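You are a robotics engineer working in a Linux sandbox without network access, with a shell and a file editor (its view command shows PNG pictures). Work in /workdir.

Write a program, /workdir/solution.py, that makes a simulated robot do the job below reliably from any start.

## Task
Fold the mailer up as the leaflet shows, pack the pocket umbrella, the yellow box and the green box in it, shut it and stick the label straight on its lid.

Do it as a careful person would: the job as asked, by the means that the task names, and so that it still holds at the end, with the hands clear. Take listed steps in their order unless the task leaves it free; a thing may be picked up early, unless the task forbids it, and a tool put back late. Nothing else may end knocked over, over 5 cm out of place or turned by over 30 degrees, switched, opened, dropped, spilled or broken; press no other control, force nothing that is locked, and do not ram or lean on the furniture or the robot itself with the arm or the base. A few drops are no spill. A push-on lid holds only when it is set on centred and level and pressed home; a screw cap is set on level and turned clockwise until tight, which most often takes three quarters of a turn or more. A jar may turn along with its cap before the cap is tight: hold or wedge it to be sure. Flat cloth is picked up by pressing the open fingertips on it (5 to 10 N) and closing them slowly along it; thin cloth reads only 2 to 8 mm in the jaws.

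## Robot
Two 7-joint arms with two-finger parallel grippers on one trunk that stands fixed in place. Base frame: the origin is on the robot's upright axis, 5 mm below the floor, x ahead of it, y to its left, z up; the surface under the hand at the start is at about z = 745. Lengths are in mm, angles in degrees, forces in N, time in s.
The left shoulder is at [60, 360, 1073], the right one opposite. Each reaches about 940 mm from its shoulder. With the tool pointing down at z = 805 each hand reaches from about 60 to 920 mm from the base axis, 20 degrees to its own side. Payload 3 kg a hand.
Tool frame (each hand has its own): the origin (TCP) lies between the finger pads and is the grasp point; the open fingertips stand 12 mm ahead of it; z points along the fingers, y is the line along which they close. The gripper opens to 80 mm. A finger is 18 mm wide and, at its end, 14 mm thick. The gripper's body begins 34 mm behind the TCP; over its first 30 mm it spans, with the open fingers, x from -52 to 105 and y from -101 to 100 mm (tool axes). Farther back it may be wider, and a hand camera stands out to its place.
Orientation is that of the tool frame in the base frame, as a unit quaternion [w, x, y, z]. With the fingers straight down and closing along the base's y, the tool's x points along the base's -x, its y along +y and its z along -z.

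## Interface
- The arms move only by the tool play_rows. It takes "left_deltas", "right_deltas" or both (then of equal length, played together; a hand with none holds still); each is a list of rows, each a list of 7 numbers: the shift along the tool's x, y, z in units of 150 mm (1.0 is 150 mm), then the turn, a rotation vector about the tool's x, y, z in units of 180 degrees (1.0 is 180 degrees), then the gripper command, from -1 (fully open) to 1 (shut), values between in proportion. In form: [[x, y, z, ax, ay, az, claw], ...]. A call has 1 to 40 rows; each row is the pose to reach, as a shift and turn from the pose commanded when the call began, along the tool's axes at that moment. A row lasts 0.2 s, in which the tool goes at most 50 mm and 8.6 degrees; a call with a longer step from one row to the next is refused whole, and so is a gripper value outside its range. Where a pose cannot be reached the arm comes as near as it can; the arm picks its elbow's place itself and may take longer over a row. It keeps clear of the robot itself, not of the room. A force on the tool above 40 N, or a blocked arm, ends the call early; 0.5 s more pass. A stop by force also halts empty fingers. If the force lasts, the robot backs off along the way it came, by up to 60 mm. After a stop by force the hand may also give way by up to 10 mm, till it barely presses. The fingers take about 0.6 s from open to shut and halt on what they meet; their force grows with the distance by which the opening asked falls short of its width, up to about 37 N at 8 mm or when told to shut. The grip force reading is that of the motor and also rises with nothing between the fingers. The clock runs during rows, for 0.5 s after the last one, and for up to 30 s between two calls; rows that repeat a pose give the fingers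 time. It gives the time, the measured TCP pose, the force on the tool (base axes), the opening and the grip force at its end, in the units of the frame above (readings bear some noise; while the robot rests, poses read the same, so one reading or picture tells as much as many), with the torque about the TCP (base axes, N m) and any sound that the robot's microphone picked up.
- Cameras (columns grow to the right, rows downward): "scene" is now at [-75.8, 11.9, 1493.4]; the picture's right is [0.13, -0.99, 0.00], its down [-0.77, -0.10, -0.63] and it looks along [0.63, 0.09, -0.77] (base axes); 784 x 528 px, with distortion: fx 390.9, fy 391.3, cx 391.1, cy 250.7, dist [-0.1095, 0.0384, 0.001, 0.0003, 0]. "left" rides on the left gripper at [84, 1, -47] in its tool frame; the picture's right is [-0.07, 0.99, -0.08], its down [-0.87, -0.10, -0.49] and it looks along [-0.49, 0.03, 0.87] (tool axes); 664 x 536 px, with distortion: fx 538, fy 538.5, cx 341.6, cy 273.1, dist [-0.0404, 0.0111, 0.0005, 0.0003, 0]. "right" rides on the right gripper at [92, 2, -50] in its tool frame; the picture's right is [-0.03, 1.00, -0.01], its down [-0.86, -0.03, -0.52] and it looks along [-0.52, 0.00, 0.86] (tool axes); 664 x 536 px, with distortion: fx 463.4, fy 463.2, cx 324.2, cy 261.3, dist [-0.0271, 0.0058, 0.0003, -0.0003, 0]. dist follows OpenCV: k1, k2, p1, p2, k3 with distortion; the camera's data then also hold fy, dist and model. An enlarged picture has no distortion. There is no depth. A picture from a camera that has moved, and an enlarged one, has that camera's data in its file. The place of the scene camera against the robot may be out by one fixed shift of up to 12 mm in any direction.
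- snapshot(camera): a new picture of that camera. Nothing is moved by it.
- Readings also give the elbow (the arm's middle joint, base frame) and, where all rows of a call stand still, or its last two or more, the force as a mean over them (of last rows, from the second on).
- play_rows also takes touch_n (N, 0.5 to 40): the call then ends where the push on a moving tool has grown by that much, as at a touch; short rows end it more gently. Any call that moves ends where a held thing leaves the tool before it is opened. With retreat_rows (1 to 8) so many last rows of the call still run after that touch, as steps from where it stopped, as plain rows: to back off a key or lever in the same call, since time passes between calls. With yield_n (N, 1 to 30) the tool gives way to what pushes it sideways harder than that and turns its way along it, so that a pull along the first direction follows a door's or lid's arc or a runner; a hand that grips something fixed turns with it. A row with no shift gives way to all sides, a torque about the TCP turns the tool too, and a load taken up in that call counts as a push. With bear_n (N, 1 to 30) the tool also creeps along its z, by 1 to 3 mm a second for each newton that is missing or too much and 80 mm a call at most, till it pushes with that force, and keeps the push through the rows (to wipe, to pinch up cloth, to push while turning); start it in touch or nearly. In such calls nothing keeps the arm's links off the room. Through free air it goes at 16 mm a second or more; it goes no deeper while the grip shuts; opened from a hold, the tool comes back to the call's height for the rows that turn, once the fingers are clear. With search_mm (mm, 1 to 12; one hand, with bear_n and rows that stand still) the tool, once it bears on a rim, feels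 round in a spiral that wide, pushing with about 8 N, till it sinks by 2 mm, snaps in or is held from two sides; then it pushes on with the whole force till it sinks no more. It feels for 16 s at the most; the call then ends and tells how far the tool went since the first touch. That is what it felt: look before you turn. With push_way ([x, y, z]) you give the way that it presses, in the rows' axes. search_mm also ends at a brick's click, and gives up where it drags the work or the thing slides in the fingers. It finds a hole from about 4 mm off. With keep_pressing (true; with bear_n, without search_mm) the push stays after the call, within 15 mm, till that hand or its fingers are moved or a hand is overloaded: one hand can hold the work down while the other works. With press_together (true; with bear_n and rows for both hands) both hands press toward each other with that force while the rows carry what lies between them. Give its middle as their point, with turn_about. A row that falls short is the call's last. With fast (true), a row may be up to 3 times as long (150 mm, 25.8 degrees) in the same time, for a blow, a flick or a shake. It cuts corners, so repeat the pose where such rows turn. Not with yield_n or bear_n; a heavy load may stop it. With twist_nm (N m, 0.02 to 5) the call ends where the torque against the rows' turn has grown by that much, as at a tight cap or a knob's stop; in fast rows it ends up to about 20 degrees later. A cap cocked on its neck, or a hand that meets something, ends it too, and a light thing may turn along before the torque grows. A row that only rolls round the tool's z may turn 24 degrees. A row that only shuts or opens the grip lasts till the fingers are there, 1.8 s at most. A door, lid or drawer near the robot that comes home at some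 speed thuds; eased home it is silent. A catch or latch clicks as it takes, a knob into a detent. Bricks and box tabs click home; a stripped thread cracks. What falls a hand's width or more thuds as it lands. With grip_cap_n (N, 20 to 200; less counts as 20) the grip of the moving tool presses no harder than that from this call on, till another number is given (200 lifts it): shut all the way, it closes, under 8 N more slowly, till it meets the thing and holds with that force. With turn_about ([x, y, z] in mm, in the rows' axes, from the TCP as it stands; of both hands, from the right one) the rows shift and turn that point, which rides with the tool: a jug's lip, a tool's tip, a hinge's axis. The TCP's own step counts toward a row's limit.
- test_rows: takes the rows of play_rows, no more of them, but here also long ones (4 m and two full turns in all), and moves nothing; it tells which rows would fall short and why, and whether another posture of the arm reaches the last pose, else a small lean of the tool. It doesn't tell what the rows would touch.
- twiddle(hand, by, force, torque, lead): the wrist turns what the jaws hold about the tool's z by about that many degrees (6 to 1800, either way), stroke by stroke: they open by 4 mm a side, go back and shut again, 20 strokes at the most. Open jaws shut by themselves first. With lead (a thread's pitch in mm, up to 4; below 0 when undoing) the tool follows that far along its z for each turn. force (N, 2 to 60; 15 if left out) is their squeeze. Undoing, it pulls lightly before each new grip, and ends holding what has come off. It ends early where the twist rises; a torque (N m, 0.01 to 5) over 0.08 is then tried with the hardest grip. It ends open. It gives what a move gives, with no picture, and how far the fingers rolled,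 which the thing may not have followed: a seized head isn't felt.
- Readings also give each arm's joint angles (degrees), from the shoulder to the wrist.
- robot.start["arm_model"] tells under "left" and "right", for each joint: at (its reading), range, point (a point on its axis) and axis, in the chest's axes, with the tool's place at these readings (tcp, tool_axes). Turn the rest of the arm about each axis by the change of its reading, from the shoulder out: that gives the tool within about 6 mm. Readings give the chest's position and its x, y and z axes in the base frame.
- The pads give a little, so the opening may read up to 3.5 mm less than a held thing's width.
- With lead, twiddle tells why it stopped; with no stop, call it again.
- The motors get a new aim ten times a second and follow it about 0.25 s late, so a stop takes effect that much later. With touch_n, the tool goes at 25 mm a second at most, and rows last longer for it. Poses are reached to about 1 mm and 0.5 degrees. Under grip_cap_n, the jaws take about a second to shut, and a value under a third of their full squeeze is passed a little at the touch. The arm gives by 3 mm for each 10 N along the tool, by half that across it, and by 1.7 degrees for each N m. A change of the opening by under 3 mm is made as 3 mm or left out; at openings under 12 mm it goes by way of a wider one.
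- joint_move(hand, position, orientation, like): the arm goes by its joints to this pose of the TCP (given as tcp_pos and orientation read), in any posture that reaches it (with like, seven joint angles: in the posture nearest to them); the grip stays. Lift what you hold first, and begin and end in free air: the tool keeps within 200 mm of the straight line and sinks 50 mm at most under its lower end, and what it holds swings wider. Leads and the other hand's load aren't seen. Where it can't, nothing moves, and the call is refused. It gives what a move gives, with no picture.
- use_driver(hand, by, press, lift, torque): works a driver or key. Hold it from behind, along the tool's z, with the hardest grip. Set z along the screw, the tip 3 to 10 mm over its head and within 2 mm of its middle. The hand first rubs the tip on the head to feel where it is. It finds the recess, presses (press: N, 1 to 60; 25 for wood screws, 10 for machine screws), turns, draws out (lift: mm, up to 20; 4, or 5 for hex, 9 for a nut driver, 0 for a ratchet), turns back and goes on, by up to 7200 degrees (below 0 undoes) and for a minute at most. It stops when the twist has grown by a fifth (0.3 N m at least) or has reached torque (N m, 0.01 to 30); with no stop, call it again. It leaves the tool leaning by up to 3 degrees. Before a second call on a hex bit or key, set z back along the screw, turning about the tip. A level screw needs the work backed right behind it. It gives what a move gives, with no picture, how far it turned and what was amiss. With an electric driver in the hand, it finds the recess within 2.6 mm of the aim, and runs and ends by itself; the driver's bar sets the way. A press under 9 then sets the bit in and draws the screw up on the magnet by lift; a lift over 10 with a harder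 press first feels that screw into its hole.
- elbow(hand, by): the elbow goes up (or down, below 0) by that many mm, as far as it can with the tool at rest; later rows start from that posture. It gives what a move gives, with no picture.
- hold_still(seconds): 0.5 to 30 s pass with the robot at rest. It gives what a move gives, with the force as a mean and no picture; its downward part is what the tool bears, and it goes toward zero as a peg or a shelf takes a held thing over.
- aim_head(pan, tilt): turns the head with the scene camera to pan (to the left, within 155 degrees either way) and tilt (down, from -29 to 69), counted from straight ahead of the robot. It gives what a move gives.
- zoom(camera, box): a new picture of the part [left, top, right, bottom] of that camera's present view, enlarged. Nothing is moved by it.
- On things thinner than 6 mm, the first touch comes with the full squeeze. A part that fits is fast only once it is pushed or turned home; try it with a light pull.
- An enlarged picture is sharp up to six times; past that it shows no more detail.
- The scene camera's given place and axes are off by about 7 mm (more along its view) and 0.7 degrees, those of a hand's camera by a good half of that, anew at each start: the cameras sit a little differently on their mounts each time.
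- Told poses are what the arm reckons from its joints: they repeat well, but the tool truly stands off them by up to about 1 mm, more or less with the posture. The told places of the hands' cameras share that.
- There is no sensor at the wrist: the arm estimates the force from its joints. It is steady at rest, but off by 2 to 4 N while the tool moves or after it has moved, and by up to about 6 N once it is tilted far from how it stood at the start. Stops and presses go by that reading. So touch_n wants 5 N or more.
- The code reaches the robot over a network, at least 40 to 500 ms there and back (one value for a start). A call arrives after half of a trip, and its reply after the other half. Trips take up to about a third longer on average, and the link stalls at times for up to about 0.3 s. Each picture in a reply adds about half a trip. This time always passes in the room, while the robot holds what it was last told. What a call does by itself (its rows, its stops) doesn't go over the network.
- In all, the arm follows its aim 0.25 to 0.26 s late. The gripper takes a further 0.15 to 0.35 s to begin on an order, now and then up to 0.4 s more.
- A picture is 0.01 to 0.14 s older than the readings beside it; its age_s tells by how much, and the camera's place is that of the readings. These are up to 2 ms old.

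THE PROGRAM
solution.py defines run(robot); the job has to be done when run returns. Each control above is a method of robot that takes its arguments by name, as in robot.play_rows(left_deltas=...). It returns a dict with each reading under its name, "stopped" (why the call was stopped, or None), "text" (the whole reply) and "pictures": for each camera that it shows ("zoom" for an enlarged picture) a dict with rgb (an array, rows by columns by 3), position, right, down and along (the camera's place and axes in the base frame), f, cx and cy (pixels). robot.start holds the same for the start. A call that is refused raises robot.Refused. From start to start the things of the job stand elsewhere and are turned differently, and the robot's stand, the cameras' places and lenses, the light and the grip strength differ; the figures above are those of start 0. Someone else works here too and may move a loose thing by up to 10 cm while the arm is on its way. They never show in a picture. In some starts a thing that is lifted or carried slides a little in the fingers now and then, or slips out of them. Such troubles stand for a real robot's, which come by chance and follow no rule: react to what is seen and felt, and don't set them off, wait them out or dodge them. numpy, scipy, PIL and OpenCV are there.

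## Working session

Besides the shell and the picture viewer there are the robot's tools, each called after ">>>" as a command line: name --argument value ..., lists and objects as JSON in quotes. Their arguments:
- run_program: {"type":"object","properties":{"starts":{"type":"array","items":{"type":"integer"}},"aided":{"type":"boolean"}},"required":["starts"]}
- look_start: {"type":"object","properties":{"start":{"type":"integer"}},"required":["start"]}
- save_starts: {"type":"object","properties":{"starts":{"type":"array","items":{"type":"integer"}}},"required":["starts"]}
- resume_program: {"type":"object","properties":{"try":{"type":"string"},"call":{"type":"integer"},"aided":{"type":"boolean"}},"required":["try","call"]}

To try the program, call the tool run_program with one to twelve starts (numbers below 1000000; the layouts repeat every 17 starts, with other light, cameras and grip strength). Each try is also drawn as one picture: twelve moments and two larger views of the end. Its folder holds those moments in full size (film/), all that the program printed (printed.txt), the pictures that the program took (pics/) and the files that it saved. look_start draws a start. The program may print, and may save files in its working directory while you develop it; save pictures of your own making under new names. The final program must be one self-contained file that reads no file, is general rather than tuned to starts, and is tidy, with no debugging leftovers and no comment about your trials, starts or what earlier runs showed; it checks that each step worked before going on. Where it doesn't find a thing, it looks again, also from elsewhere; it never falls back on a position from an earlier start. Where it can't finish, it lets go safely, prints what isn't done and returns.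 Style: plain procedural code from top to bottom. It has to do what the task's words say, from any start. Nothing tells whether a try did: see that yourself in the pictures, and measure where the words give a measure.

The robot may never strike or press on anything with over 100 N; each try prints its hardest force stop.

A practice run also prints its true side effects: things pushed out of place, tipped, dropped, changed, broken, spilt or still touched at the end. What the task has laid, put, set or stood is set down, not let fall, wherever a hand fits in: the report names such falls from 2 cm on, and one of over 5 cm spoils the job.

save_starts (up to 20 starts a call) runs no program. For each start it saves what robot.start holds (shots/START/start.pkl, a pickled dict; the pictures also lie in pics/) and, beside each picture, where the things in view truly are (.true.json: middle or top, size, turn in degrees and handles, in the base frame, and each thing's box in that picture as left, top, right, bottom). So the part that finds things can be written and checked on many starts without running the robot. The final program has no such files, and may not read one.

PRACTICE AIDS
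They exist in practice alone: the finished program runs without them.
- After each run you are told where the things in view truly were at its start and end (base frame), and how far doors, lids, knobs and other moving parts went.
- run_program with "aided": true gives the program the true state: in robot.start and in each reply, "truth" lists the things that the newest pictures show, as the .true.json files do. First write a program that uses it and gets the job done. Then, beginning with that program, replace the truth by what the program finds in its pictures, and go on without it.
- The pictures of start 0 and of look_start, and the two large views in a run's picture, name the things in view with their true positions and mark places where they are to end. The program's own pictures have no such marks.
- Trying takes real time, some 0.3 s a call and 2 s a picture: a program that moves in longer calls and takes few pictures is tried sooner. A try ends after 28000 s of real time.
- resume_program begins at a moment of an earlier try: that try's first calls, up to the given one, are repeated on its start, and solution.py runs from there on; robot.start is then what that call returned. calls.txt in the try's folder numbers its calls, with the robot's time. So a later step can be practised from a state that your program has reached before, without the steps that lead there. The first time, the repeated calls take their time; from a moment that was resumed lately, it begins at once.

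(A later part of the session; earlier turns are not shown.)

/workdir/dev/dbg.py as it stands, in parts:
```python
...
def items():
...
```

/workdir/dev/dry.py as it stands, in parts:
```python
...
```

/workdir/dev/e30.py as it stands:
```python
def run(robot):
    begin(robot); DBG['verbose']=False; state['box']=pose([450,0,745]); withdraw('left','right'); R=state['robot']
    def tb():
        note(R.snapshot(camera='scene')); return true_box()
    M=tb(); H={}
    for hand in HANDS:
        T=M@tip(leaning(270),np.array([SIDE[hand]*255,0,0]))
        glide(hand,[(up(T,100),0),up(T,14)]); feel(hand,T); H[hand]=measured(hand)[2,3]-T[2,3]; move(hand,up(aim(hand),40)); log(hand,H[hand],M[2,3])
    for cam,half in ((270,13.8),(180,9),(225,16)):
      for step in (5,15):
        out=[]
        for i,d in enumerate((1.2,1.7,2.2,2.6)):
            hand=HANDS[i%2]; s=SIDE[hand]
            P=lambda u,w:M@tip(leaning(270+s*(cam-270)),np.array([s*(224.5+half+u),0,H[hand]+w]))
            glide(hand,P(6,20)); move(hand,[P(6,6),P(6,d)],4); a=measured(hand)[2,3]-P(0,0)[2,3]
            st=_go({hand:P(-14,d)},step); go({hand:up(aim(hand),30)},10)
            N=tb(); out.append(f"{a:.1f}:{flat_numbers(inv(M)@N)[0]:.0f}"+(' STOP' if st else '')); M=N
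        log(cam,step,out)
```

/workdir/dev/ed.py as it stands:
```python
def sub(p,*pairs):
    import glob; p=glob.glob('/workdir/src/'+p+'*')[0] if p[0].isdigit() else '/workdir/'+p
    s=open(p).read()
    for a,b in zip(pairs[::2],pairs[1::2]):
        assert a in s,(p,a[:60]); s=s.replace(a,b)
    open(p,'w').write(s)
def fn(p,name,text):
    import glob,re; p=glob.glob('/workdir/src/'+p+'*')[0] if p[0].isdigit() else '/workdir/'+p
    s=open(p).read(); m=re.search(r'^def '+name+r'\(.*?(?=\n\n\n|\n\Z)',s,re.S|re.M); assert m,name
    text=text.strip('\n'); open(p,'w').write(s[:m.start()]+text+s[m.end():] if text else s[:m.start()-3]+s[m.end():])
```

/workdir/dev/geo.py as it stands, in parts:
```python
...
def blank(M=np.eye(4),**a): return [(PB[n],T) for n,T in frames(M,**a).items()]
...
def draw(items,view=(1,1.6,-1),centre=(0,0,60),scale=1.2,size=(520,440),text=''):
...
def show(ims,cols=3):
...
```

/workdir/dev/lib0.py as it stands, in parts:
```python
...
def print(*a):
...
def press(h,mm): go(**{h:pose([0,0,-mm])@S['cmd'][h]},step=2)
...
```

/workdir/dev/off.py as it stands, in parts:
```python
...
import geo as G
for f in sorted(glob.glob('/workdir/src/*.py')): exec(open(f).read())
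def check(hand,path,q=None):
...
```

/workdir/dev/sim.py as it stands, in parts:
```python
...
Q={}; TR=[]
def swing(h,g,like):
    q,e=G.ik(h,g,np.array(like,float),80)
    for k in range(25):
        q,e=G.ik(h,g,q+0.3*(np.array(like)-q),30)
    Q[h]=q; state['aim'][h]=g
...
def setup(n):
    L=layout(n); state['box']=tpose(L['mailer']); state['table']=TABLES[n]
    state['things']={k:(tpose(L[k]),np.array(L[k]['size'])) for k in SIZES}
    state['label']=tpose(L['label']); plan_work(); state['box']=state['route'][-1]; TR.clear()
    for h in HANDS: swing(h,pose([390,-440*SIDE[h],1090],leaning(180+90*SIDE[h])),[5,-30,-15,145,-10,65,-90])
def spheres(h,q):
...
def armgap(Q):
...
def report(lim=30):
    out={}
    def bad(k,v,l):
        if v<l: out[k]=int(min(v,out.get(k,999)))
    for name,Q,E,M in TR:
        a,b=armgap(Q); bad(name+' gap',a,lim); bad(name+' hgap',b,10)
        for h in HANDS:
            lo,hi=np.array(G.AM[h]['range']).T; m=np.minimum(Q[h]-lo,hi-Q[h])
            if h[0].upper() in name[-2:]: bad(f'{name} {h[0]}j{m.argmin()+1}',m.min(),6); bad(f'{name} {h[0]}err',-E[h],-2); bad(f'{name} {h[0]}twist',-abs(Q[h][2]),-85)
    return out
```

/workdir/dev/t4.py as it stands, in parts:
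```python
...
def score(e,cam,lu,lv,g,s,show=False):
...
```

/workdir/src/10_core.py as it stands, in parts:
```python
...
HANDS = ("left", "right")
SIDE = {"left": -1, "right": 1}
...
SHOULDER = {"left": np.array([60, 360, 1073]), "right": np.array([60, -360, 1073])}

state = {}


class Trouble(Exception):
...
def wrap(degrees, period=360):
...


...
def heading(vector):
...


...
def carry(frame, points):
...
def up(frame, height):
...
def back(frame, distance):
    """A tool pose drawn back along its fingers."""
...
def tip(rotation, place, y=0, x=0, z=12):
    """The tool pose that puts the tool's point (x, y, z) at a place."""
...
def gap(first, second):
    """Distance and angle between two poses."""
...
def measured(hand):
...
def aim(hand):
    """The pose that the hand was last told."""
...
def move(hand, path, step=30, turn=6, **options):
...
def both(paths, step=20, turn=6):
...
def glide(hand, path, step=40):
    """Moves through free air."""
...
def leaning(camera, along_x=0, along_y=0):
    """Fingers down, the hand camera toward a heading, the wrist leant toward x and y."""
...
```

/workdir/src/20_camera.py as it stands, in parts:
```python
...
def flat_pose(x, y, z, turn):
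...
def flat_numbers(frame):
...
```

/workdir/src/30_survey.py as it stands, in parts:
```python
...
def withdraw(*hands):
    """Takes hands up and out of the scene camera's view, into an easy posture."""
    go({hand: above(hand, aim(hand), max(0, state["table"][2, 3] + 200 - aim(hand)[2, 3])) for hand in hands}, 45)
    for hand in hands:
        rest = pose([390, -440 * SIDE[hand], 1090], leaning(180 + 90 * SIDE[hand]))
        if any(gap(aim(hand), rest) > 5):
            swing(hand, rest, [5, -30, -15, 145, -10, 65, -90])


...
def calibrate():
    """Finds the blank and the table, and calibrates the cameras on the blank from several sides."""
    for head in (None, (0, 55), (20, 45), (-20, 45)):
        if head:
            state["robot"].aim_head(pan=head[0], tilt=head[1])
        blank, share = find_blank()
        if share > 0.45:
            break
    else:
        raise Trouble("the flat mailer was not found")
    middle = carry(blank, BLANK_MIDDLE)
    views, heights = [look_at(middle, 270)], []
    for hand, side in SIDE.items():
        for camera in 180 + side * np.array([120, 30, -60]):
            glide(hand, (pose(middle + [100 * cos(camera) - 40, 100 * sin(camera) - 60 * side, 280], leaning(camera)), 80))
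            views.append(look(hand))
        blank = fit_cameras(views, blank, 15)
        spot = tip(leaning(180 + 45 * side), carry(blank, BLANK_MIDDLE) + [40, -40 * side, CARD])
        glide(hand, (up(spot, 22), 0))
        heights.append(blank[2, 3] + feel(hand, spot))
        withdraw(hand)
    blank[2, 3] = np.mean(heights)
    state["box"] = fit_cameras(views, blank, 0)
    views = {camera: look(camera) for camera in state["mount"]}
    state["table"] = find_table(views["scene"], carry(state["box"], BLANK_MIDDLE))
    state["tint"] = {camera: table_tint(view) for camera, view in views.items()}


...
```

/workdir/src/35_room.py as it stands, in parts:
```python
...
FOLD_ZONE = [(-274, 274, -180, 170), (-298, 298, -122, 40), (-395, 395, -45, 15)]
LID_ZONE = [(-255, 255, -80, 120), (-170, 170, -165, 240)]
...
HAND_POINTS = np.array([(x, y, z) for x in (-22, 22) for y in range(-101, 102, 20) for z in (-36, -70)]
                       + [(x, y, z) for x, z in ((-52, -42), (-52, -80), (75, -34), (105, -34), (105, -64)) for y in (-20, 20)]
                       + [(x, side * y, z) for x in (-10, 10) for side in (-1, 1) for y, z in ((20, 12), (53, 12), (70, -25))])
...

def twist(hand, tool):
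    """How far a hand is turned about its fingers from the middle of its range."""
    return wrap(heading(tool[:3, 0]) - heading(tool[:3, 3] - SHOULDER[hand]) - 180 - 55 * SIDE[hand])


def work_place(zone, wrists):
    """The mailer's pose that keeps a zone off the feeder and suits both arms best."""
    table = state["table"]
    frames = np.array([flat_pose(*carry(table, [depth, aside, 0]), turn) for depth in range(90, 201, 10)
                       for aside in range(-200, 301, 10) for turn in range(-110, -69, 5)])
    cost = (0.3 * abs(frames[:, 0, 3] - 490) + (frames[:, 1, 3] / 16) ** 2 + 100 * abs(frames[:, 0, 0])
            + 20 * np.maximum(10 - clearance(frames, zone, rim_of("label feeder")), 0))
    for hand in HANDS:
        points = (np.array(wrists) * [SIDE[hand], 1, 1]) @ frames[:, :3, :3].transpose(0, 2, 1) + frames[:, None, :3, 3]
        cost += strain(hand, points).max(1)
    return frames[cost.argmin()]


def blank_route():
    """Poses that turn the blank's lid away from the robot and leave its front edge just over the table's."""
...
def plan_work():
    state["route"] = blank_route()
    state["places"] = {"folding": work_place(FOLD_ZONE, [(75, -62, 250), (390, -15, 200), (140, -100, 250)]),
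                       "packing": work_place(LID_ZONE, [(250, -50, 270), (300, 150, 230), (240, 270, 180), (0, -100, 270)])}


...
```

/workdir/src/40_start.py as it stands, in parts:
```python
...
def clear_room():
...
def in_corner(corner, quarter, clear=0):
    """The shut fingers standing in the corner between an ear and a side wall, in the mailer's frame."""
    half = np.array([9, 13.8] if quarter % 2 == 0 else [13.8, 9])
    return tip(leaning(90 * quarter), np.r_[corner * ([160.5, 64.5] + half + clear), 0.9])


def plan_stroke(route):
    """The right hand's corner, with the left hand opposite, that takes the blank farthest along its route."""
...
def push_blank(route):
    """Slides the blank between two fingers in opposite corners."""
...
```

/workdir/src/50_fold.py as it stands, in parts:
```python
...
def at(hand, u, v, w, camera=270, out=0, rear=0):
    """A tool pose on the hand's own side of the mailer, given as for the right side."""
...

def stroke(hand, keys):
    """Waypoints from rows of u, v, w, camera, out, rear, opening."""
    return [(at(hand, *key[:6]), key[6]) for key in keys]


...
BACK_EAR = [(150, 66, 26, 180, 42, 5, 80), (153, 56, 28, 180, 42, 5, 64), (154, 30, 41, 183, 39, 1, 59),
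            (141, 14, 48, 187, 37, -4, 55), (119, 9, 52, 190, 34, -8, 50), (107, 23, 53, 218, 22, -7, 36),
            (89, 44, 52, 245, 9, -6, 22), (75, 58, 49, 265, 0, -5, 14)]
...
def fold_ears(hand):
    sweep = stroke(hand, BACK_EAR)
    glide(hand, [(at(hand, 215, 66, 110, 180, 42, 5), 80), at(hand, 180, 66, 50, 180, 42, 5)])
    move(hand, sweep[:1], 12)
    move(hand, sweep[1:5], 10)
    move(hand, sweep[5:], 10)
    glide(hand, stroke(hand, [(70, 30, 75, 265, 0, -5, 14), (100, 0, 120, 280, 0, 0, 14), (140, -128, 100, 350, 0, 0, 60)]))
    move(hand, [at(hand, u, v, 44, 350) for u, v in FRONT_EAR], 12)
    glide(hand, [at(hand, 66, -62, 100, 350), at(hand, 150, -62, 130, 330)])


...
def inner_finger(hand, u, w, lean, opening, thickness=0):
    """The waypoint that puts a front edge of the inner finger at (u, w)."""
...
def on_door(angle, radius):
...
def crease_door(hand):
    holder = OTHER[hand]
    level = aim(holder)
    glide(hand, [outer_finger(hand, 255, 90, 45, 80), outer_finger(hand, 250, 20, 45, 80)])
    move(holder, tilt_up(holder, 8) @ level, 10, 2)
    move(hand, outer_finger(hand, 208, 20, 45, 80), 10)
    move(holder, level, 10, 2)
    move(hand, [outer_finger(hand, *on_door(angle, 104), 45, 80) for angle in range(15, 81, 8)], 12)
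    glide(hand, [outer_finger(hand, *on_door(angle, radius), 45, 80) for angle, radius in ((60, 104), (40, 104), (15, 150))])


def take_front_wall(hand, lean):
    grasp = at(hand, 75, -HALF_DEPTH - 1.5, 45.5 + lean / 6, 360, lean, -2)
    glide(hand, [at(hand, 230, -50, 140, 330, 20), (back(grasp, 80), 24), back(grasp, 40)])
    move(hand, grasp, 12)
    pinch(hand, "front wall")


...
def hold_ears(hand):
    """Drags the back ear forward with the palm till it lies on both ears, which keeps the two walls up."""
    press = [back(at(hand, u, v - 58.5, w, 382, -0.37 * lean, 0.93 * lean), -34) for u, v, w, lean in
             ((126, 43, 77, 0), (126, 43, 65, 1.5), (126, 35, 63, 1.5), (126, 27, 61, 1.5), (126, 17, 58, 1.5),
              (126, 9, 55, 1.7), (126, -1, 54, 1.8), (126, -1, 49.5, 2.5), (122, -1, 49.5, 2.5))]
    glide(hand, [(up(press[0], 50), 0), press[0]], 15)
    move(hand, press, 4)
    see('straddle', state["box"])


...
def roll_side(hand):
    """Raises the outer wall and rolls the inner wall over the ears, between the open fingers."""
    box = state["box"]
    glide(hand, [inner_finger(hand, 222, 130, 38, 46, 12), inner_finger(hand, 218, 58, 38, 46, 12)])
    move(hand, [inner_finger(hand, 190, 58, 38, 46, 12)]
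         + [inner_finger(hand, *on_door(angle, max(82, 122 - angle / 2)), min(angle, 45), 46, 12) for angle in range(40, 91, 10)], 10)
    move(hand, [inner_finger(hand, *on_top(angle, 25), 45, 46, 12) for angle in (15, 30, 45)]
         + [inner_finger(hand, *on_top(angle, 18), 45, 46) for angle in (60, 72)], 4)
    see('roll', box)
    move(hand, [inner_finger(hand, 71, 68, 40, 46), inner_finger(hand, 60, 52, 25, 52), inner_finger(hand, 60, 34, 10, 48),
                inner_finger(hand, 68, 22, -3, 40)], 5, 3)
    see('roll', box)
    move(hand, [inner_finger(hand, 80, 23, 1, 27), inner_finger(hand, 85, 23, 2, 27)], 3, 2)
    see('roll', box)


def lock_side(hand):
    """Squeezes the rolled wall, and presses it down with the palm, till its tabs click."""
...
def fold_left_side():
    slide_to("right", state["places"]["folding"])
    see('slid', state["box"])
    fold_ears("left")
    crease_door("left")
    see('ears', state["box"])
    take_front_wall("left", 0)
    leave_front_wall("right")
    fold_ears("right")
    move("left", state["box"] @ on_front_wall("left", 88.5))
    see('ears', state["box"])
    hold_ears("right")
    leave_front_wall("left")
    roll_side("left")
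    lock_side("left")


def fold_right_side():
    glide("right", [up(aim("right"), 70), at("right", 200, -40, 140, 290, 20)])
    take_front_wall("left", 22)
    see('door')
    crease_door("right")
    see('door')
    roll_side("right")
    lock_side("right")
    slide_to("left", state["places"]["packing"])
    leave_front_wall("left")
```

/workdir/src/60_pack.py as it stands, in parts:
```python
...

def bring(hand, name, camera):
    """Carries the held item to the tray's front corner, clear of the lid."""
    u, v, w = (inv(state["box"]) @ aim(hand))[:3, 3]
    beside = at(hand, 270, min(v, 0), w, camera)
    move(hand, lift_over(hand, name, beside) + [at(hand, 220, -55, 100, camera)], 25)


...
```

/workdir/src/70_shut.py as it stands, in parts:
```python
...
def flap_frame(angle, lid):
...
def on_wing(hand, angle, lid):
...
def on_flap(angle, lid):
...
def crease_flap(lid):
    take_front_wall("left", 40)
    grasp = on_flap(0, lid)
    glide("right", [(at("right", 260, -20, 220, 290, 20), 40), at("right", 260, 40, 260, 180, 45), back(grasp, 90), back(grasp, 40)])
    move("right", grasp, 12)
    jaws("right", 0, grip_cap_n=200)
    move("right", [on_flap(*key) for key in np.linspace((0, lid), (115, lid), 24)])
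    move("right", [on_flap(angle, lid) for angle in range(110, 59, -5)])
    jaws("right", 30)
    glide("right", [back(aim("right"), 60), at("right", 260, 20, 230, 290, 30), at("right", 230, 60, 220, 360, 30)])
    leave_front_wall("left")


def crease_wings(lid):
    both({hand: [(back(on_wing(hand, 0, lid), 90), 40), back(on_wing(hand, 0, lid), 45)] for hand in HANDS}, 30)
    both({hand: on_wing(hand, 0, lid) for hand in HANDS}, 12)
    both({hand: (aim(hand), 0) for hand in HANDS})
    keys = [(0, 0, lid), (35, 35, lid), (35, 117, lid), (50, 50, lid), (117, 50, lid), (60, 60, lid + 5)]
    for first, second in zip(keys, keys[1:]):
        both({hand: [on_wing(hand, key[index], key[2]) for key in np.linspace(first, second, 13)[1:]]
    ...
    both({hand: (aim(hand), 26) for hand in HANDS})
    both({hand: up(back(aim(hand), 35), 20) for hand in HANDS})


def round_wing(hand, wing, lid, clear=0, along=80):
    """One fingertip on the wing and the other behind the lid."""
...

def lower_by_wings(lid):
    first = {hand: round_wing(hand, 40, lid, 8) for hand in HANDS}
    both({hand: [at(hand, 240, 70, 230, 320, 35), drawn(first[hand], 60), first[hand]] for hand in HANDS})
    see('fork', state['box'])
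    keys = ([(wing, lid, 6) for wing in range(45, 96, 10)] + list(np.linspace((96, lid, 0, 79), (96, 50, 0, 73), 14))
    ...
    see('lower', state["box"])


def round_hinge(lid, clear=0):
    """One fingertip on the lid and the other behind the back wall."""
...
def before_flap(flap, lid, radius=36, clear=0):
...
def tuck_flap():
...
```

View /workdir/pics/v.png

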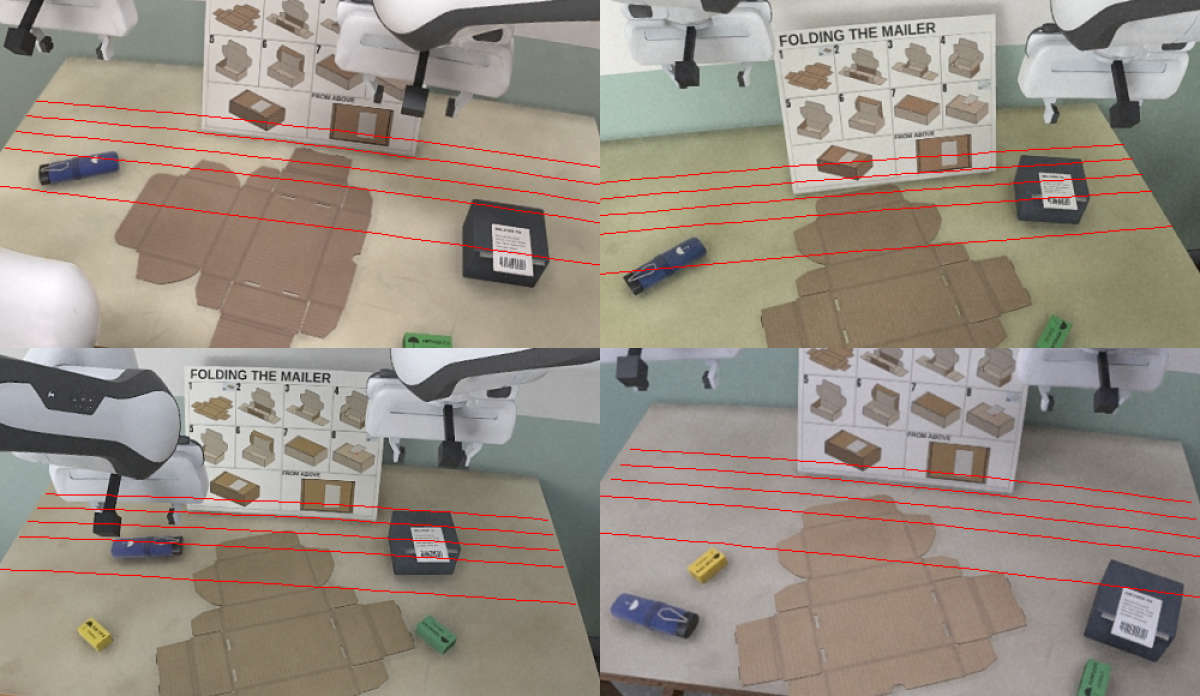

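```bash
cd /workdir/dev
python3 - <<'E'
exec(open('/workdir/dev/ed.py').read())
sub('40',"half + clear), 0.9])","half + clear), 1.8])")
sub('35','def work_place(zone, wrists):','def work_place(zone, deepest, wrists):','range(90, 201, 10)','range(90, deepest + 1, 10)','work_place(FOLD_ZONE, [','work_place(FOLD_ZONE, 280, [','work_place(LID_ZONE, [','work_place(LID_ZONE, 240, [')
sub('50','''    glide(hand, [inner_finger(hand, 222, 130, 38, 46, 12), inner_finger(hand, 218, 58, 38, 46, 12)])
    move(hand, [inner_finger(hand, 190, 58, 38, 46, 12)]
         + [inner_finger(hand, *on_door(angle, max(82, 122 - angle / 2)), min(angle, 45), 46, 12) for angle in range(40, 91, 10)], 10)
''','''    glide(hand, [inner_finger(hand, 226, 130, 30, 46, 12), inner_finger(hand, 226, 50, 30, 46, 12)])
    move(hand, [inner_finger(hand, *on_door(angle, np.interp(angle, [40, 80], [112, 82])), np.clip(angle, 30, 45), 46, 12)
                for angle in (24, *range(30, 91, 10))], 10)
''')
E
cat >> sim.py <<'E'
def locate_mailer(f,l=()):
    withdraw(*HANDS); return {**f,'lid':-25}
def find(n): return state['things'][n]
def fit_thing(v,n,e=None): return state['things'][n]
look=look_at=see
def label_on_feeder(v,f): return state['label'],1
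def fit_label(v,f,fr): return f,1
def jaws(h,o,**k):
    state['opening'][h]=o; f=sys._getframe(1)
    if f.f_code.co_name=='take': l=f.f_locals; return state['things'][l['name']][1][0 if len(l['way'])>1 else 1]
    return 3
def whole(n):
    setup(n); B=state['box']; state['box']=state['route'][0]; clear_room()
    for k in range(5):
        r=blank_route(); r=plan_stroke(r)[0]; push_blank(r); state['box']=r[-1]
        if gap(B,r[-1])[1]<3: break
    withdraw(*HANDS)
    for f in (raise_walls,fold_left_side,fold_right_side,pack,shut,peel_label,lay_label,press_label): f()
E
cat > t23.py <<'E'
exec(open('sim.py').read())
for n in [int(a) for a in sys.argv[1:]] or range(17):
    whole(n); print(n,*[flat_numbers(f).round().astype(int)[[0,1,3]] for f in state['places'].values()],', '.join(f'{k} {v}' for k,v in report(40).items())[:420])
D={}
for name,Qs,E,M in TR:
    for h in HANDS:
        if h[0].upper() in name[-2:]: P=carry(inv(M)@G.fk(h,Qs[h])[0],HAND_POINTS); D[name]=max(D.get(name,0),int((P[:,1]-.72*P[:,2]).max()))
print({k:v for k,v in D.items() if v>130})
E
time python3 t23.py
```

```text
0 [526  54 -85] [492  17 -90] fold_earsL gap 39, fold_earsR gap 23, roll_sideR gap 30, pack_umbrellaL gap 26, takeR rj7 1, crease_wingsLR gap 17, lower_by_wingsLR ltwist -87, tuck_flapR rtwist -163, tuck_flapLR rtwist -130, tuck_flapR rj3 1, tuck_flapR rerr -83, tuck_flapR rj6 1, tuck_flapL ltwist -88, withdrawLR ltwist -111, withdrawLR rj6 1, withdrawLR rerr -108, withdrawLR rtwist -99
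1 [509  30 -90] [494  -9 -90] fold_earsL gap 39, fold_earsR gap 24, roll_sideR gap 28, pack_umbrellaL gap 27, withdrawLR rtwist -120, crease_wingsLR gap 20, lower_by_wingsLR ltwist -86, tuck_flapR rtwist -163, tuck_flapLR rtwist -128, tuck_flapR rj3 1, tuck_flapR rj7 1, tuck_flapR rj6 1, tuck_flapR rerr -75, withdrawLR rj6 1, withdrawLR rerr -101
2 [484  38 -95] [495   8 -90] push_blankLR lj4 4, withdrawLR lj4 1, fold_earsL gap 39, fold_earsR gap 32, roll_sideR gap 28, pack_umbrellaL gap 26, pack_boxR rtwist -85, withdrawLR rtwist -120, crease_wingsLR gap 16, lower_by_wingsLR ltwist -87, tuck_flapR rtwist -163, tuck_flapLR rtwist -129, tuck_flapR rj3 1, tuck_flapR rj7 1, tuck_flapR rerr -83, tuck_flapR rj6 1, tuck_flapL ltwist -87, withdrawLR ltwist -112, withdrawLR rj6 1, withdrawLR rerr
3 [529  79 -90] [501  56 -90] push_blankLR lj4 1, withdrawLR lj4 1, fold_earsL gap 39, fold_earsR gap 31, roll_sideR gap 34, pack_umbrellaL gap 25, crease_wingsLR gap 13, lower_by_wingsLR ltwist -86, tuck_flapR rj7 1, tuck_flapLR rj7 1, tuck_flapR rtwist -103, withdrawLR ltwist -110, withdrawLR rtwist -116
4 [518 100 -95] [498  80 -90] push_blankLR lj4 3, withdrawLR lj4 2, fold_earsL gap 39, fold_earsR gap 39, pack_umbrellaL gap 25, takeR rj4 1, takeR rtwist -163, takeR rj3 1, takeR rerr -25, bringR rj3 1, bringR rtwist -162, pack_boxR rtwist -158, pack_boxR rj3 5, withdrawLR rtwist -127, crease_wingsLR gap 11, lower_by_wingsLR rj6 1, lower_by_wingsLR ltwist -87, lower_by_wingsLR rj5 1, lower_by_wingsLR rerr -259, tuck_flapR rj5 1, tuck_flapR rj6 1
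5 [508   0 -90] [508   0 -90] push_blankLR rerr -21, push_blankLR gap 33, raise_wallsR rerr -302, raise_wallsR rj4 1, raise_wallsR rtwist -121, raise_wallsR gap 23, raise_wallsR rj2 1, raise_wallsR hgap -8, slide_toR rj4 1, slide_toR rerr -251, slide_toR rtwist -90, slide_toR rj2 1, fold_earsL hgap -17, fold_earsL gap -72, crease_doorL gap 7, crease_doorR rj4 1, crease_doorR rerr -303, crease_doorR rj2 1, crease_doorR rtwist -90, crease_doorL hga
6 [512  47 -90] [497   5 -90] fold_earsL gap 39, fold_earsR gap 32, roll_sideR gap 34, pack_umbrellaL gap 26, crease_wingsLR gap 16, lower_by_wingsLR ltwist -87, tuck_flapR rtwist -163, tuck_flapLR rtwist -128, tuck_flapR rj3 1, tuck_flapR rerr -84, tuck_flapR rj7 1, tuck_flapR rj6 1, tuck_flapL ltwist -87, withdrawLR ltwist -112, withdrawLR rj6 1, withdrawLR rerr -109, withdrawLR rtwist -98
7 [504  25 -90] [494   5 -90] fold_earsL gap 39, fold_earsR gap 25, roll_sideR gap 28, pack_umbrellaL gap 26, crease_wingsLR gap 17, lower_by_wingsLR ltwist -87, tuck_flapR rtwist -163, tuck_flapLR rtwist -129, tuck_flapR rj3 1, tuck_flapR rj7 1, tuck_flapR rerr -81, tuck_flapR rj6 1, tuck_flapL ltwist -86, withdrawLR ltwist -111, withdrawLR rj6 1, withdrawLR rerr -106, withdrawLR rtwist -98
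8 [498  14 -90] [490  -7 -90] takeR rj4 3, takeL lj4 1, takeL lerr -6, takeL ltwist -137, parkL lj4 2, parkL ltwist -140, push_blankLR ltwist -146, push_blankLR rj4 4, withdrawLR ltwist -129, raise_wallsR rj4 4, fold_earsL gap 39, leave_front_wallR rtwist -87, fold_earsR gap 24, roll_sideR gap 23, lock_sideR gap 35, pack_umbrellaL gap 28, takeR rj6 1, bringR rj6 1, bringR rerr -24, pack_boxR rj6 1, pack_boxR rerr -87, pack_boxR rj7 1, withdrawLR 
9 [544 163 -90] [ 483   94 -100] fold_earsL gap 39, fold_earsR gap 39, pack_umbrellaL gap 27, takeR rj7 1, crease_flapR rj5 3, crease_wingsLR rj6 1, crease_wingsLR rj5 1, crease_wingsLR rerr -112, lower_by_wingsLR rj5 1, lower_by_wingsLR rj6 3, lower_by_wingsLR rerr -197, tuck_flapR rj5 1, tuck_flapR rj6 1, tuck_flapR rerr -57, tuck_flapLR rj5 1, tuck_flapLR rerr -37, withdrawLR ltwist -107, withdrawLR rj5 1, withdrawLR rerr -53
10 [526  38 -85] [492   1 -90] takeR rj4 1, takeR rtwist -121, takeR rerr -4, parkR rj4 1, parkR rtwist -129, push_blankLR rtwist -148, withdrawLR rtwist -118, fold_earsL gap 39, fold_earsR gap 30, roll_sideR gap 36, pack_umbrellaL gap 26, crease_wingsLR gap 18, lower_by_wingsLR ltwist -87, tuck_flapR rtwist -163, tuck_flapLR rtwist -128, tuck_flapR rj3 1, tuck_flapR rj7 1, tuck_flapR rerr -80, tuck_flapR rj6 1, tuck_flapL ltwist -87, withdrawLR l
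11 [ 503  210 -105] [467 157 -90] push_blankLR lj4 1, push_blankLR lerr -18, withdrawLR ltwist -128, fold_earsL gap 29, fold_earsR rj6 1, fold_earsR rj5 1, fold_earsR rerr -100, fold_earsR gap 30, hold_earsR rj5 1, hold_earsR rerr -84, roll_sideL gap 29, fold_right_sideR rj5 1, fold_right_sideR rerr -81, crease_doorR rj5 1, roll_sideR rj5 1, roll_sideR rerr -95, lock_sideR rj5 1, lock_sideR rerr -92, withdrawLR rj5 1, withdrawLR rerr -66, pack_umbrel
12 [491   6 -95] [491  -4 -90] fold_earsL gap 39, fold_earsR gap 23, roll_sideR gap 23, lock_sideR gap 35, pack_umbrellaL gap 26, crease_wingsLR gap 18, lower_by_wingsLR ltwist -88, tuck_flapR rtwist -163, tuck_flapLR rtwist -128, tuck_flapR rj3 1, tuck_flapR rj7 1, tuck_flapR rerr -80, tuck_flapR rj6 1, tuck_flapL ltwist -89, withdrawLR ltwist -112, withdrawLR rj6 1, withdrawLR rerr -106, withdrawLR rtwist -96
13 [573   5 -90] [573 -25 -80] push_blankLR rerr -40, push_blankLR gap 18, push_blankLR lerr -266, push_blankLR lj4 1, push_blankLR lj2 1, push_blankLR ltwist -87, withdrawLR lj4 1, withdrawLR lerr -300, withdrawLR ltwist -92, raise_wallsL lerr -162, raise_wallsL lj4 1, raise_wallsR rerr -257, raise_wallsR rj4 1, raise_wallsR rj2 1, raise_wallsR rtwist -90, slide_toR rj4 1, slide_toR rerr -206, slide_toR rtwist -90, fold_earsL lj4 1, fold_earsL le
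14 [508  57 -95] [494  -2 -90] takeR rj4 4, push_blankLR rtwist -147, push_blankLR lj4 3, withdrawLR lj4 3, withdrawLR rtwist -137, fold_earsL gap 39, fold_earsR gap 35, roll_sideR gap 36, pack_umbrellaL gap 26, pack_boxR rtwist -90, crease_wingsLR gap 17, lower_by_wingsLR ltwist -87, tuck_flapR rtwist -163, tuck_flapLR rtwist -128, tuck_flapR rj3 1, tuck_flapR rj7 1, tuck_flapR rj6 1, tuck_flapR rerr -80, withdrawLR ltwist -111, withdrawLR rj6 1,
15 [487   1 -90] [497   1 -90] fold_earsL gap 39, fold_earsR gap 10, roll_sideR gap 13, lock_sideR gap 26, pack_umbrellaL gap 28, crease_wingsLR gap 21, tuck_flapR rj7 1, tuck_flapLR rj7 1, tuck_flapR rtwist -101, withdrawLR rtwist -114
16 [510  46 -90] [493   5 -90] fold_earsL gap 39, fold_earsR gap 23, roll_sideR gap 26, lock_sideR gap 39, pack_umbrellaL gap 27, takeR rtwist -161, takeR rj3 2, takeR rj6 1, takeR rerr -23, bringR rj6 1, bringR rerr -34, bringR rtwist -146, bringR rj1 1, pack_boxR rj1 1, pack_boxR rerr -90, pack_boxR rtwist -135, withdrawLR rj1 1, withdrawLR rerr -53, withdrawLR rtwist -138, withdrawLR rj5 1, crease_wingsLR gap 20, lower_by_wingsLR ltwist -85, tu
{'takeL': 322, 'parkL': 520, 'push_blankLR': 404, 'raise_wallsL': 156, 'bearL': 156, 'raise_wallsR': 181, 'fold_earsL': 147, 'fold_earsR': 145, 'bringL': 236, 'lower_by_wingsLR': 188, 'peel_labelR': 142}
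real	0m56.864s
user	0m55.047s
sys	0m1.005s
```

```bash
cd /workdir/dev && python3 - <<'E'
exec(open('/workdir/dev/ed.py').read())
fn('35','twist','')
fn('10','swing','''
def twist(hand, tool):
    """How far a hand is turned about its fingers from the middle of its range."""
    return wrap(heading(tool[:3, 0]) - heading(tool[:3, 3] - SHOULDER[hand]) - 180 - 45 * SIDE[hand])


def swing(hand, goal, swivel=0):
    """Takes the arm by its joints to an upright pose, with the wrist swivelled inward by an angle."""
    like = [SIDE[hand] * heading(goal[:3, 3] - SHOULDER[hand]), 0, 0, 140, swivel, 40, -45 - SIDE[hand] * twist(hand, goal) - swivel]
    x, y, z, w = Rotation.from_matrix(goal[:3, :3]).as_quat().tolist()
    state["readings"] = state["robot"].joint_move(
        hand=hand, position=goal[:3, 3].tolist(), orientation=[w, x, y, z], like=[float(angle) for angle in like])
    state["aim"][hand] = measured(hand)
''')
sub('30','swing(hand, rest, [5, -30, -15, 145, -10, 65, -90])','swing(hand, rest)')
sub('35','def work_place(zone, deepest, wrists):','def work_place(zone, wrists):','range(90, deepest + 1, 10)','range(90, 271, 10)','FOLD_ZONE, 280, [','FOLD_ZONE, [','LID_ZONE, 240, [','LID_ZONE, [')
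sub('50','def stroke(hand, keys):','''def ready(hand, camera, swivel=0):
    """Brings a hand beside the mailer, its arm in a known posture."""
    swing(hand, at(hand, 250, -30, 160, camera), swivel)


def stroke(hand, keys):''',
'''    sweep = stroke(hand, BACK_EAR)
''','''    sweep = stroke(hand, BACK_EAR)
    ready(hand, 220, SW['ears'])
''',
'''    level = aim(holder)
''','''    level = aim(holder)
    ready(hand, 270, SW['door'])
''',
'''    glide(hand, [at(hand, 230, -50, 140, 330, 20), (back(grasp, 80), 24), back(grasp, 40)])''','''    ready(hand, 360, SW['take%d' % lean])
    glide(hand, [(back(grasp, 80), 24), back(grasp, 40)])''',
'''    glide(hand, [(up(press[0], 50), 0), press[0]], 15)''','''    ready(hand, 360, SW['hold'])
    glide(hand, [(up(press[0], 70), 0), press[0]], 15)''',
'''    glide(hand, [inner_finger(hand, 226, 130''','''    ready(hand, 270, SW['roll'])
    glide(hand, [inner_finger(hand, 226, 130''')
sub('70','''    for hand in HANDS:
        swing(hand, at(hand, 270, 0, 230, 330), [0, 0, 0, 130, 0, 50, -45])
''','','''    grasp = on_flap(0, lid)
''','''    grasp = on_flap(0, lid)
    ready("right", 220, SW['flap'])
''','(at("right", 260, -20, 220, 290, 20), 40), at("right", 260, 40, 260, 180, 45)','(at("right", 260, 40, 260, 180, 45), 40)',
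', at("right", 260, 20, 230, 290, 30), at("right", 230, 60, 220, 360, 30)])',', at("right", 260, 20, 230, 220, 20)])',
'''def crease_wings(lid):
''','''def crease_wings(lid):
    for hand in HANDS:
        ready(hand, 360, SW['wing'])
''')
sub('10','state = {}\n','state = {}\nSW = dict(ears=0, door=0, take0=0, take22=0, take40=0, hold=0, roll=0, flap=0, wing=0)\n')
fn('dev/sim.py','xx','') if 0 else None
s=open('sim.py').read(); a=s.index('def swing'); b=s.index('def go')
s=s[:a]+'''def swing(h,g,swivel=0):
    like=np.array([SIDE[h]*heading(g[:3,3]-SHOULDER[h]),0,0,140,swivel,40,-45-SIDE[h]*twist(h,g)-swivel])
    q,e=G.ik(h,g,like,80)
    for k in range(25): q,e=G.ik(h,g,q+0.3*(like-q),30)
    if h in Q:
        A=G.fk(h,Q[h])[0]
        for t in (.2,.4,.6,.8):
            p=Q[h]*(1-t)+q*t; TR.append(('swing'+h[0].upper(),{**Q,h:p},{k:0 for k in HANDS},state['box']))
    Q[h]=q; state['aim'][h]=g
'''+s[b:]
s=s.replace(",[5,-30,-15,145,-10,65,-90])",")\n    TR.clear()").replace("; bad(f'{name} {h[0]}twist',-abs(Q[h][2]),-85)","").replace("state['box']=state['route'][-1]; TR.clear()","state['box']=state['route'][-1]; Q.clear()")
s+='''def score():
    g=min(armgap(t[1])[0] for t in TR); lo,hi=np.array(G.AM['left']['range']).T
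    m=np.min([np.minimum(t[1][h]-np.array(G.AM[h]['range'])[:,0],np.array(G.AM[h]['range'])[:,1]-t[1][h]) for t in TR for h in HANDS],0); e=max(max(t[2].values()) for t in TR)
    return g,m.min(),m.argmin()+1,e
def trial(f,M):
    state['box']=flat_pose(M[0],M[1],745,M[2]); Q.clear()
    for h in HANDS: swing(h,at(h,300,-30,200,270))
    TR.clear(); f(); g,m,j,e=score(); return f"{g:3.0f}/{m:2.0f}j{j}"+('E' if e>2 else ' ')
PL=[(490,0,-90),(530,0,-90),(573,0,-90),(520,90,-90),(496,200,-100)]
'''
open('sim.py','w').write(s)
E
cat > t25.py <<'E'
exec(open('sim.py').read())
print(G.AM['right']['range'])
def scan(f,k1,k2,A=(-60,0,40),B=(-60,-30,0,40)):
    for a in A:
        for b in B: SW[k1]=a; SW[k2]=b; print(k1,a,k2,b,*[trial(f,M) for M in PL])
scan(lambda:(take_front_wall('left',0),fold_ears('right')),'take0','ears',(-60,0))
scan(lambda:(take_front_wall('left',22),roll_side('right'),lock_side('right')),'take22','roll',(-80,-40,0),(-60,0))
E
time python3 t25.py
```

```text
[[-164.0, 164.0], [-99.0, 99.0], [-164.0, 164.0], [6.0, 174.0], [-164.0, 164.0], [-33.0, 179.0], [-209.0, 119.0]]
take0 -60 ears -60  -2/13j4    6/19j4   13/26j4   24/22j4   39/15j4 
take0 -60 ears -30   0/13j4    5/19j4   10/26j4   23/22j4   39/15j4 
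take0 -60 ears 0   3/13j4    5/19j4    7/26j4   21/22j4   39/15j4 
take0 -60 ears 40   6/13j4    5/19j4    4/26j4   20/22j4   39/15j4 
take0 0 ears -60  -2/13j4    6/19j4   13/26j4   24/22j4   39/15j4 
take0 0 ears -30   0/13j4    5/19j4   10/26j4   23/22j4   39/15j4 
take0 0 ears 0   3/13j4    5/19j4    7/26j4   21/22j4   39/15j4 
take0 0 ears 40   6/13j4    5/19j4    4/26j4   20/22j4   39/15j4 
take22 -80 roll -60  22/19j4   42/26j4   68/33j4   39/21j4   66/20j4 
take22 -80 roll 0  26/19j4   42/26j4   64/33j4   37/21j4   64/20j4 
take22 -40 roll -60  23/19j4   42/26j4   63/34j4   39/21j4   65/20j4 
take22 -40 roll 0  27/19j4   42/26j4   59/34j4   37/21j4   64/20j4 
take22 0 roll -60  24/19j4   42/26j4   59/34j4   40/21j4   65/20j4 
take22 0 roll 0  28/19j4   41/26j4   55/34j4   37/21j4   64/20j4 
real	0m10.367s
user	0m10.294s
sys	0m0.073s
```

```bash
cd /workdir/dev && python3 - <<'E'
exec(open('/workdir/dev/ed.py').read())
sub('50','take_front_wall("left", 0)','take_front_wall("left", 12)','take_front_wall("left", 22)','take_front_wall("left", 32)',"SW['take%d' % lean]","SW['take']")
sub('10','take0=0, take22=0, take40=0','take=0')
E
cat > t25.py <<'E'
exec(open('sim.py').read())
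def scan(f,k,A=(-60,0,50)):
    for a in A: SW[k]=a; print(k,a,*[trial(f,M) for M in PL])
    SW[k]=0
scan(lambda:(take_front_wall('left',12),fold_ears('right'),hold_ears('right')),'ears')
scan(lambda:(take_front_wall('right',0),fold_ears('left'),crease_door('left')),'ears')
scan(lambda:(hold_ears('right'),roll_side('left'),lock_side('left')),'roll')
scan(lambda:(take_front_wall('left',32),crease_door('right'),roll_side('right'),lock_side('right')),'roll')
scan(lambda:crease_flap(-27),'flap',(-80,-40,0,40,80))
scan(lambda:crease_wings(-27),'wing',(-80,-40,0,40,80))
scan(lambda:(crease_wings(-27),TR.clear(),lower_by_wings(-25)),'wing',(-80,-40,0,40,80))
trial(lambda:(crease_wings(-27),lower_by_wings(-25),tuck_flap()),PL[1])
for i,t in enumerate(TR):
    if i%14==0: print(t[0],t[1]['left'].astype(int),t[1]['right'].astype(int),np.round(armgap(t[1])))
E
time python3 t25.py
```

```text
ears -60  40/13j4   48/19j4   56/26j4   55/20j4   39/17j4 
ears 0  45/13j4   48/19j4   50/26j4   53/20j4   39/17j4 
ears 50  49/13j4   47/19j4   45/26j4   51/20j4   39/17j4 
ears -60  39/13j4   39/19j4   39/26j4   39/10j4   39/ 6j4 
ears 0  39/13j4   39/19j4   39/26j4   39/10j4   39/ 6j4 
ears 50  39/13j4   39/19j4   39/26j4   39/10j4   38/ 6j4 
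roll -60 100/20j4  100/27j4  100/35j4  100/24j4   92/25j4 
roll 0 100/20j4  100/27j4  100/35j4  100/24j4   91/25j4 
roll 50 100/20j4  100/27j4  100/35j4  100/24j4   90/25j4 
roll -60  42/19j4   52/26j4   64/33j4   64/21j4   98/23j4 
roll 0  46/19j4   52/26j4   60/33j4   62/21j4   97/23j4 
roll 50  49/19j4   51/26j4   56/33j4   60/21j4   95/23j4 
flap -80 252/18j4  252/25j4  252/30j7  252/21j4  252/ 1j5E
flap -40 252/18j4  252/25j4  252/31j7  252/21j5  252/ 1j5E
flap 0 252/18j4  252/25j4  252/32j7  252/21j5  252/ 1j5E
flap 40 252/18j4  252/25j4  252/32j4  252/20j5  252/ 1j5E
flap 80 252/18j4  252/25j4  252/32j4  252/20j5  252/ 1j5E
wing -80  20/18j6   14/21j6   11/26j6   11/21j6   21/22j4 
wing -40  20/18j6   14/21j6   11/26j6   11/21j6   20/22j4 
wing 0  20/18j6   14/21j6   11/27j6   11/21j6   20/22j4 
wing 40  19/18j6   14/21j6   11/27j6   11/21j6   19/22j4 
wing 80  19/18j6   14/21j6   12/28j6   11/21j6   19/22j4 
wing -80 258/23j4  258/23j2  252/ 1j2E 258/24j2  258/14j2E
wing -40 258/23j4  258/23j2  252/ 1j2E 258/24j2  258/14j2E
wing 0 258/23j4  258/23j2  248/ 1j2E 258/24j2  258/14j2E
wing 40 258/24j4  258/23j2  243/ 1j2E 258/24j2  258/14j2E
wing 80 258/24j4  258/23j2  239/ 1j2E 258/24j2  258/14j2E
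swingL [  9  -4   0 146   0  38  -8] [  7  -6   0 146   0  39   7] [429. 392.]
crease_wingsLR [   0   28    1  106   48   72 -103] [   0   28    1  106   48   72 -103] [490. 459.]
crease_wingsLR [  7  25   6 120  67  46 -96] [  7  25   6 120  67  46 -95] [343. 282.]
crease_wingsLR [ 11  21   7 125  72  34 -89] [ 93  41 -59 127  30  20  27] [132. 101.]
crease_wingsLR [ 17  19   7 128  76  18 -78] [  4  20  21 128  71  14 -76] [190. 183.]
crease_wingsLR [ 96  45 -62 125  30  24  32] [  5  20  21 128  73  12 -77] [45. 64.]
lower_by_wingsLR [-48  20  70 142  18   2 -33] [  3   7  21 136  66  14 -68] [268. 212.]
lower_by_wingsLR [-25  50  42  82   7  90  19] [ 0 42  5 81 29 96  5] [422. 336.]
lower_by_wingsLR [-16  66  36  73  31  97  71] [  2  60   7  71  52 107  62] [282. 197.]
lower_by_wingsLR [-30  35  51 127  38  33  15] [  9  24   9 124  64  49   1] [262. 177.]
tuck_flapL [-34  50  55 114  12  48 -39] [  8  20  14 133  89  33 -33] [271. 188.]
tuck_flapR [-22  62  52  95  -1  65 -54] [ 11   0  14 146  51  32 -24] [260. 194.]
tuck_flapR [-22  62  52  95  -1  65 -54] [ 18  19  26 133 -80  28 115] [188. 103.]
tuck_flapLR [-25  55  53 109  -6  45 -58] [ 55  24 -12 130 -76  16 118] [140.  58.]
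tuck_flapR [-25  51  52 117 -11  32 -60] [  0  31  25 139 -45  -9  26] [133.  78.]
tuck_flapL [-37  26  56 131  -9  33 -48] [-87  10 102 151 -19  31  31] [331. 273.]
real	0m27.099s
user	0m26.843s
sys	0m0.071s
```

```bash
cd /workdir/dev && cat > t26.py <<'E'
exec(open('sim.py').read())
state['box']=np.eye(4); A=dict(front=90,back=90,fe=90,be=90,out=90,top=90); A['in']=90
def H(w): return G.hand(*w) if isinstance(w,tuple) else G.hand(w,3)
def D(L,R,t,**a): return G.draw(G.blank(**A,**a)+H(L)+H(R),view=(-.5,1.5,-.9),centre=(0,0,130),scale=.62,size=(400,300),text=t)
G.show([D(at('left',75,-63,52,360,40),on_flap(115,-27),'flap',lid=-27,flap=115),
D(on_wing('left',0,-27),on_wing('right',0,-27),'w0',lid=-27,flap=58),
D(on_wing('left',117,-27),on_wing('right',50,-27),'w117',lid=-27,flap=58,wingL=117,wingR=50),
D(round_wing('left',96,-25),round_wing('right',96,-25),'fork',lid=-25,flap=58,wing=96),
D(round_wing('left',96,50,0,73),round_wing('right',96,50,0,73),'fork50',lid=50,flap=58,wing=96),
D(round_hinge(57),before_flap(110,57),'tuck',lid=57,flap=110,wing=90)],3)
E
python3 t26.py
```

```text
(no output)
```

View /workdir/pics/v.png

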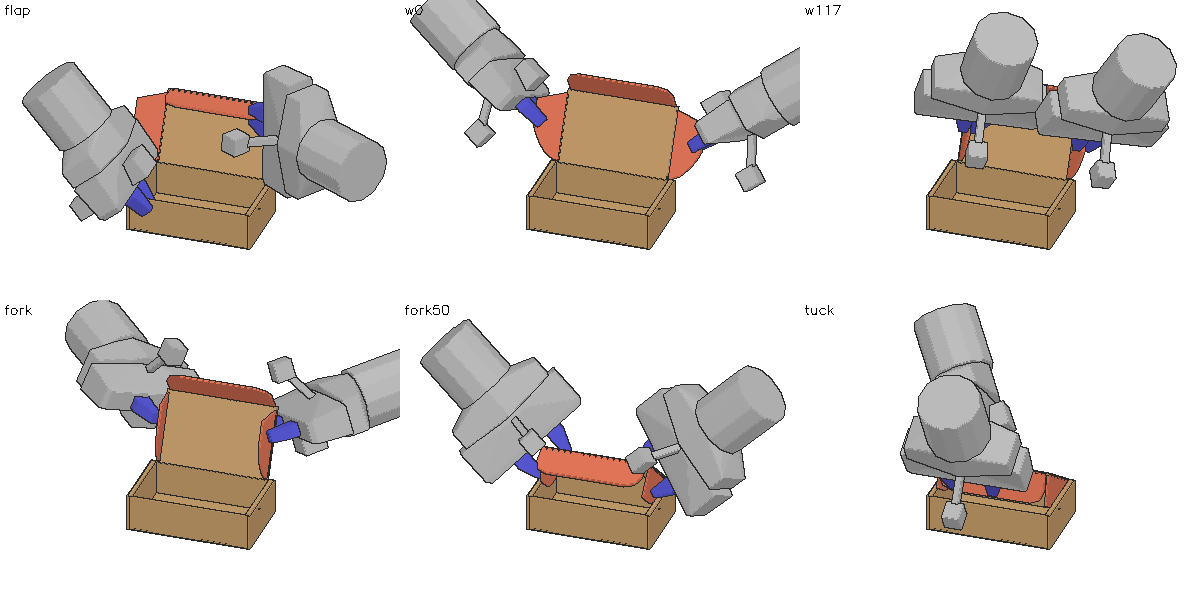

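```bash
cd /workdir/dev && python3 - <<'E'
exec(open('/workdir/dev/ed.py').read())
import re,glob
for p in glob.glob('/workdir/src/*.py'):
    s=open(p).read(); s=re.sub(r", SW\['\w+'\]","",s); s=re.sub(r"SW = dict.*\n","",s); open(p,'w').write(s)
sub('10','def swing(hand, goal, swivel=0):','def swing(hand, goal):','an upright pose, with the wrist swivelled inward by an angle.','an upright pose, with its elbow up and its wrist straight.',
'140, swivel, 40, -45 - SIDE[hand] * twist(hand, goal) - swivel]','140, 0, 40, -45 - SIDE[hand] * twist(hand, goal)]')
sub('50','camera, swivel=0):','camera):','camera), swivel)','camera))')
sub('70','''def lower_by_wings(lid):
''','''def lower_by_wings(lid):
    for hand in HANDS:
        ready(hand, 270)
''','[at(hand, 240, 70, 230, 320, 35), drawn','[at(hand, 240, 70, 200, 250, 35), drawn',
'''    both({hand: up(back(aim(hand), 35), 20) for hand in HANDS})''','''    both({hand: [up(back(aim(hand), 35), 20), at(hand, 230, 0, 190, 300, 20)] for hand in HANDS})''')
E
cat > t25.py <<'E'
exec(open('sim.py').read())
PL=[(470,0,-90),(510,0,-90),(565,0,-90),(510,90,-90),(490,170,-90),(490,170,-80)]
def wings(keys,lid=-27):
    for h in HANDS: ready(h,360)
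    both({h:on_wing(h,0,lid) for h in HANDS})
    for a,b in zip(keys,keys[1:]): both({h:[on_wing(h,k[i],lid) for k in np.linspace(a,b,13)[1:]] for i,h in enumerate(HANDS)})
for keys in ([(0,0),(35,35),(35,117),(50,50)],[(0,0),(35,35),(117,35),(50,50)],[(0,0),(20,20),(117,20),(50,50)],[(0,0),(20,20),(117,20),(50,50),(50,117),(60,60)],[(0,0),(20,20),(117,20),(45,45),(45,117),(60,60)]):
    print(keys[2:],*[trial(lambda:wings(keys),M) for M in PL])
print('flap',*[trial(lambda:crease_flap(-27),M) for M in PL])
print('lower',*[trial(lambda:lower_by_wings(-25),M) for M in PL])
for out in (0,10,20):
  for fr in (30,20):
    def before_flap(flap, lid, radius=36, clear=0):
        place = carry(flap_frame(flap, lid), [-25, 1.5 + clear, radius])
        return tip(state["box"][:3, :3] @ leaning(270, out, -fr), place, 0, -8), 50
    print('tuck',out,fr,*[trial(lambda:(lower_by_wings(-25),TR.clear(),tuck_flap()),M) for M in PL])
E
time python3 t25.py
```

```text
[(35, 117), (50, 50)]  91/17j4   94/24j4  100/34j4   91/22j4   88/19j4   88/11j4 
[(117, 35), (50, 50)]  78/17j4   73/24j4   68/34j4   68/22j4   65/19j4   64/11j4 
[(117, 20), (50, 50)] 125/17j4  122/24j4  117/34j4  118/22j4  115/19j4  114/11j4 
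[(117, 20), (50, 50), (50, 117), (60, 60)]  45/17j4   50/24j4   52/34j4   46/22j4   40/19j4   39/11j4 
[(117, 20), (45, 45), (45, 117), (60, 60)]  60/17j4   66/24j4   70/34j4   61/22j4   56/19j4   55/11j4 
flap 252/14j4  252/21j4  252/31j4  252/19j5  249/10j5  248/ 9j4 
lower 243/17j4  246/24j4  162/ 1j2E 240/22j4  236/19j4  258/ 7j2E
tuck 0 30  97/ 1j3E 100/ 1j7  -88/ 1j2E  97/ 5j7   95/16j7   95/ 7j7 
tuck 0 20  97/ 1j6E 100/14j7  -82/ 1j2E  95/25j4   76/22j4   94/15j4 
tuck 10 30  97/ 1j3E 100/ 1j7  -79/ 1j2E  97/ 1j7   95/13j7   94/ 1j7 
tuck 10 20  97/ 1j6E 100/ 1j7  -77/ 1j2E  97/25j6   95/22j4   94/15j4 
tuck 20 30  97/ 1j6   59/ 1j6  -77/ 1j2E  97/14j6   95/22j4   95/ 1j7 
tuck 20 20  97/10j6  100/14j6  -72/ 1j2E  97/22j6   95/22j4   94/10j7 
real	0m18.124s
user	0m18.041s
sys	0m0.020s
```

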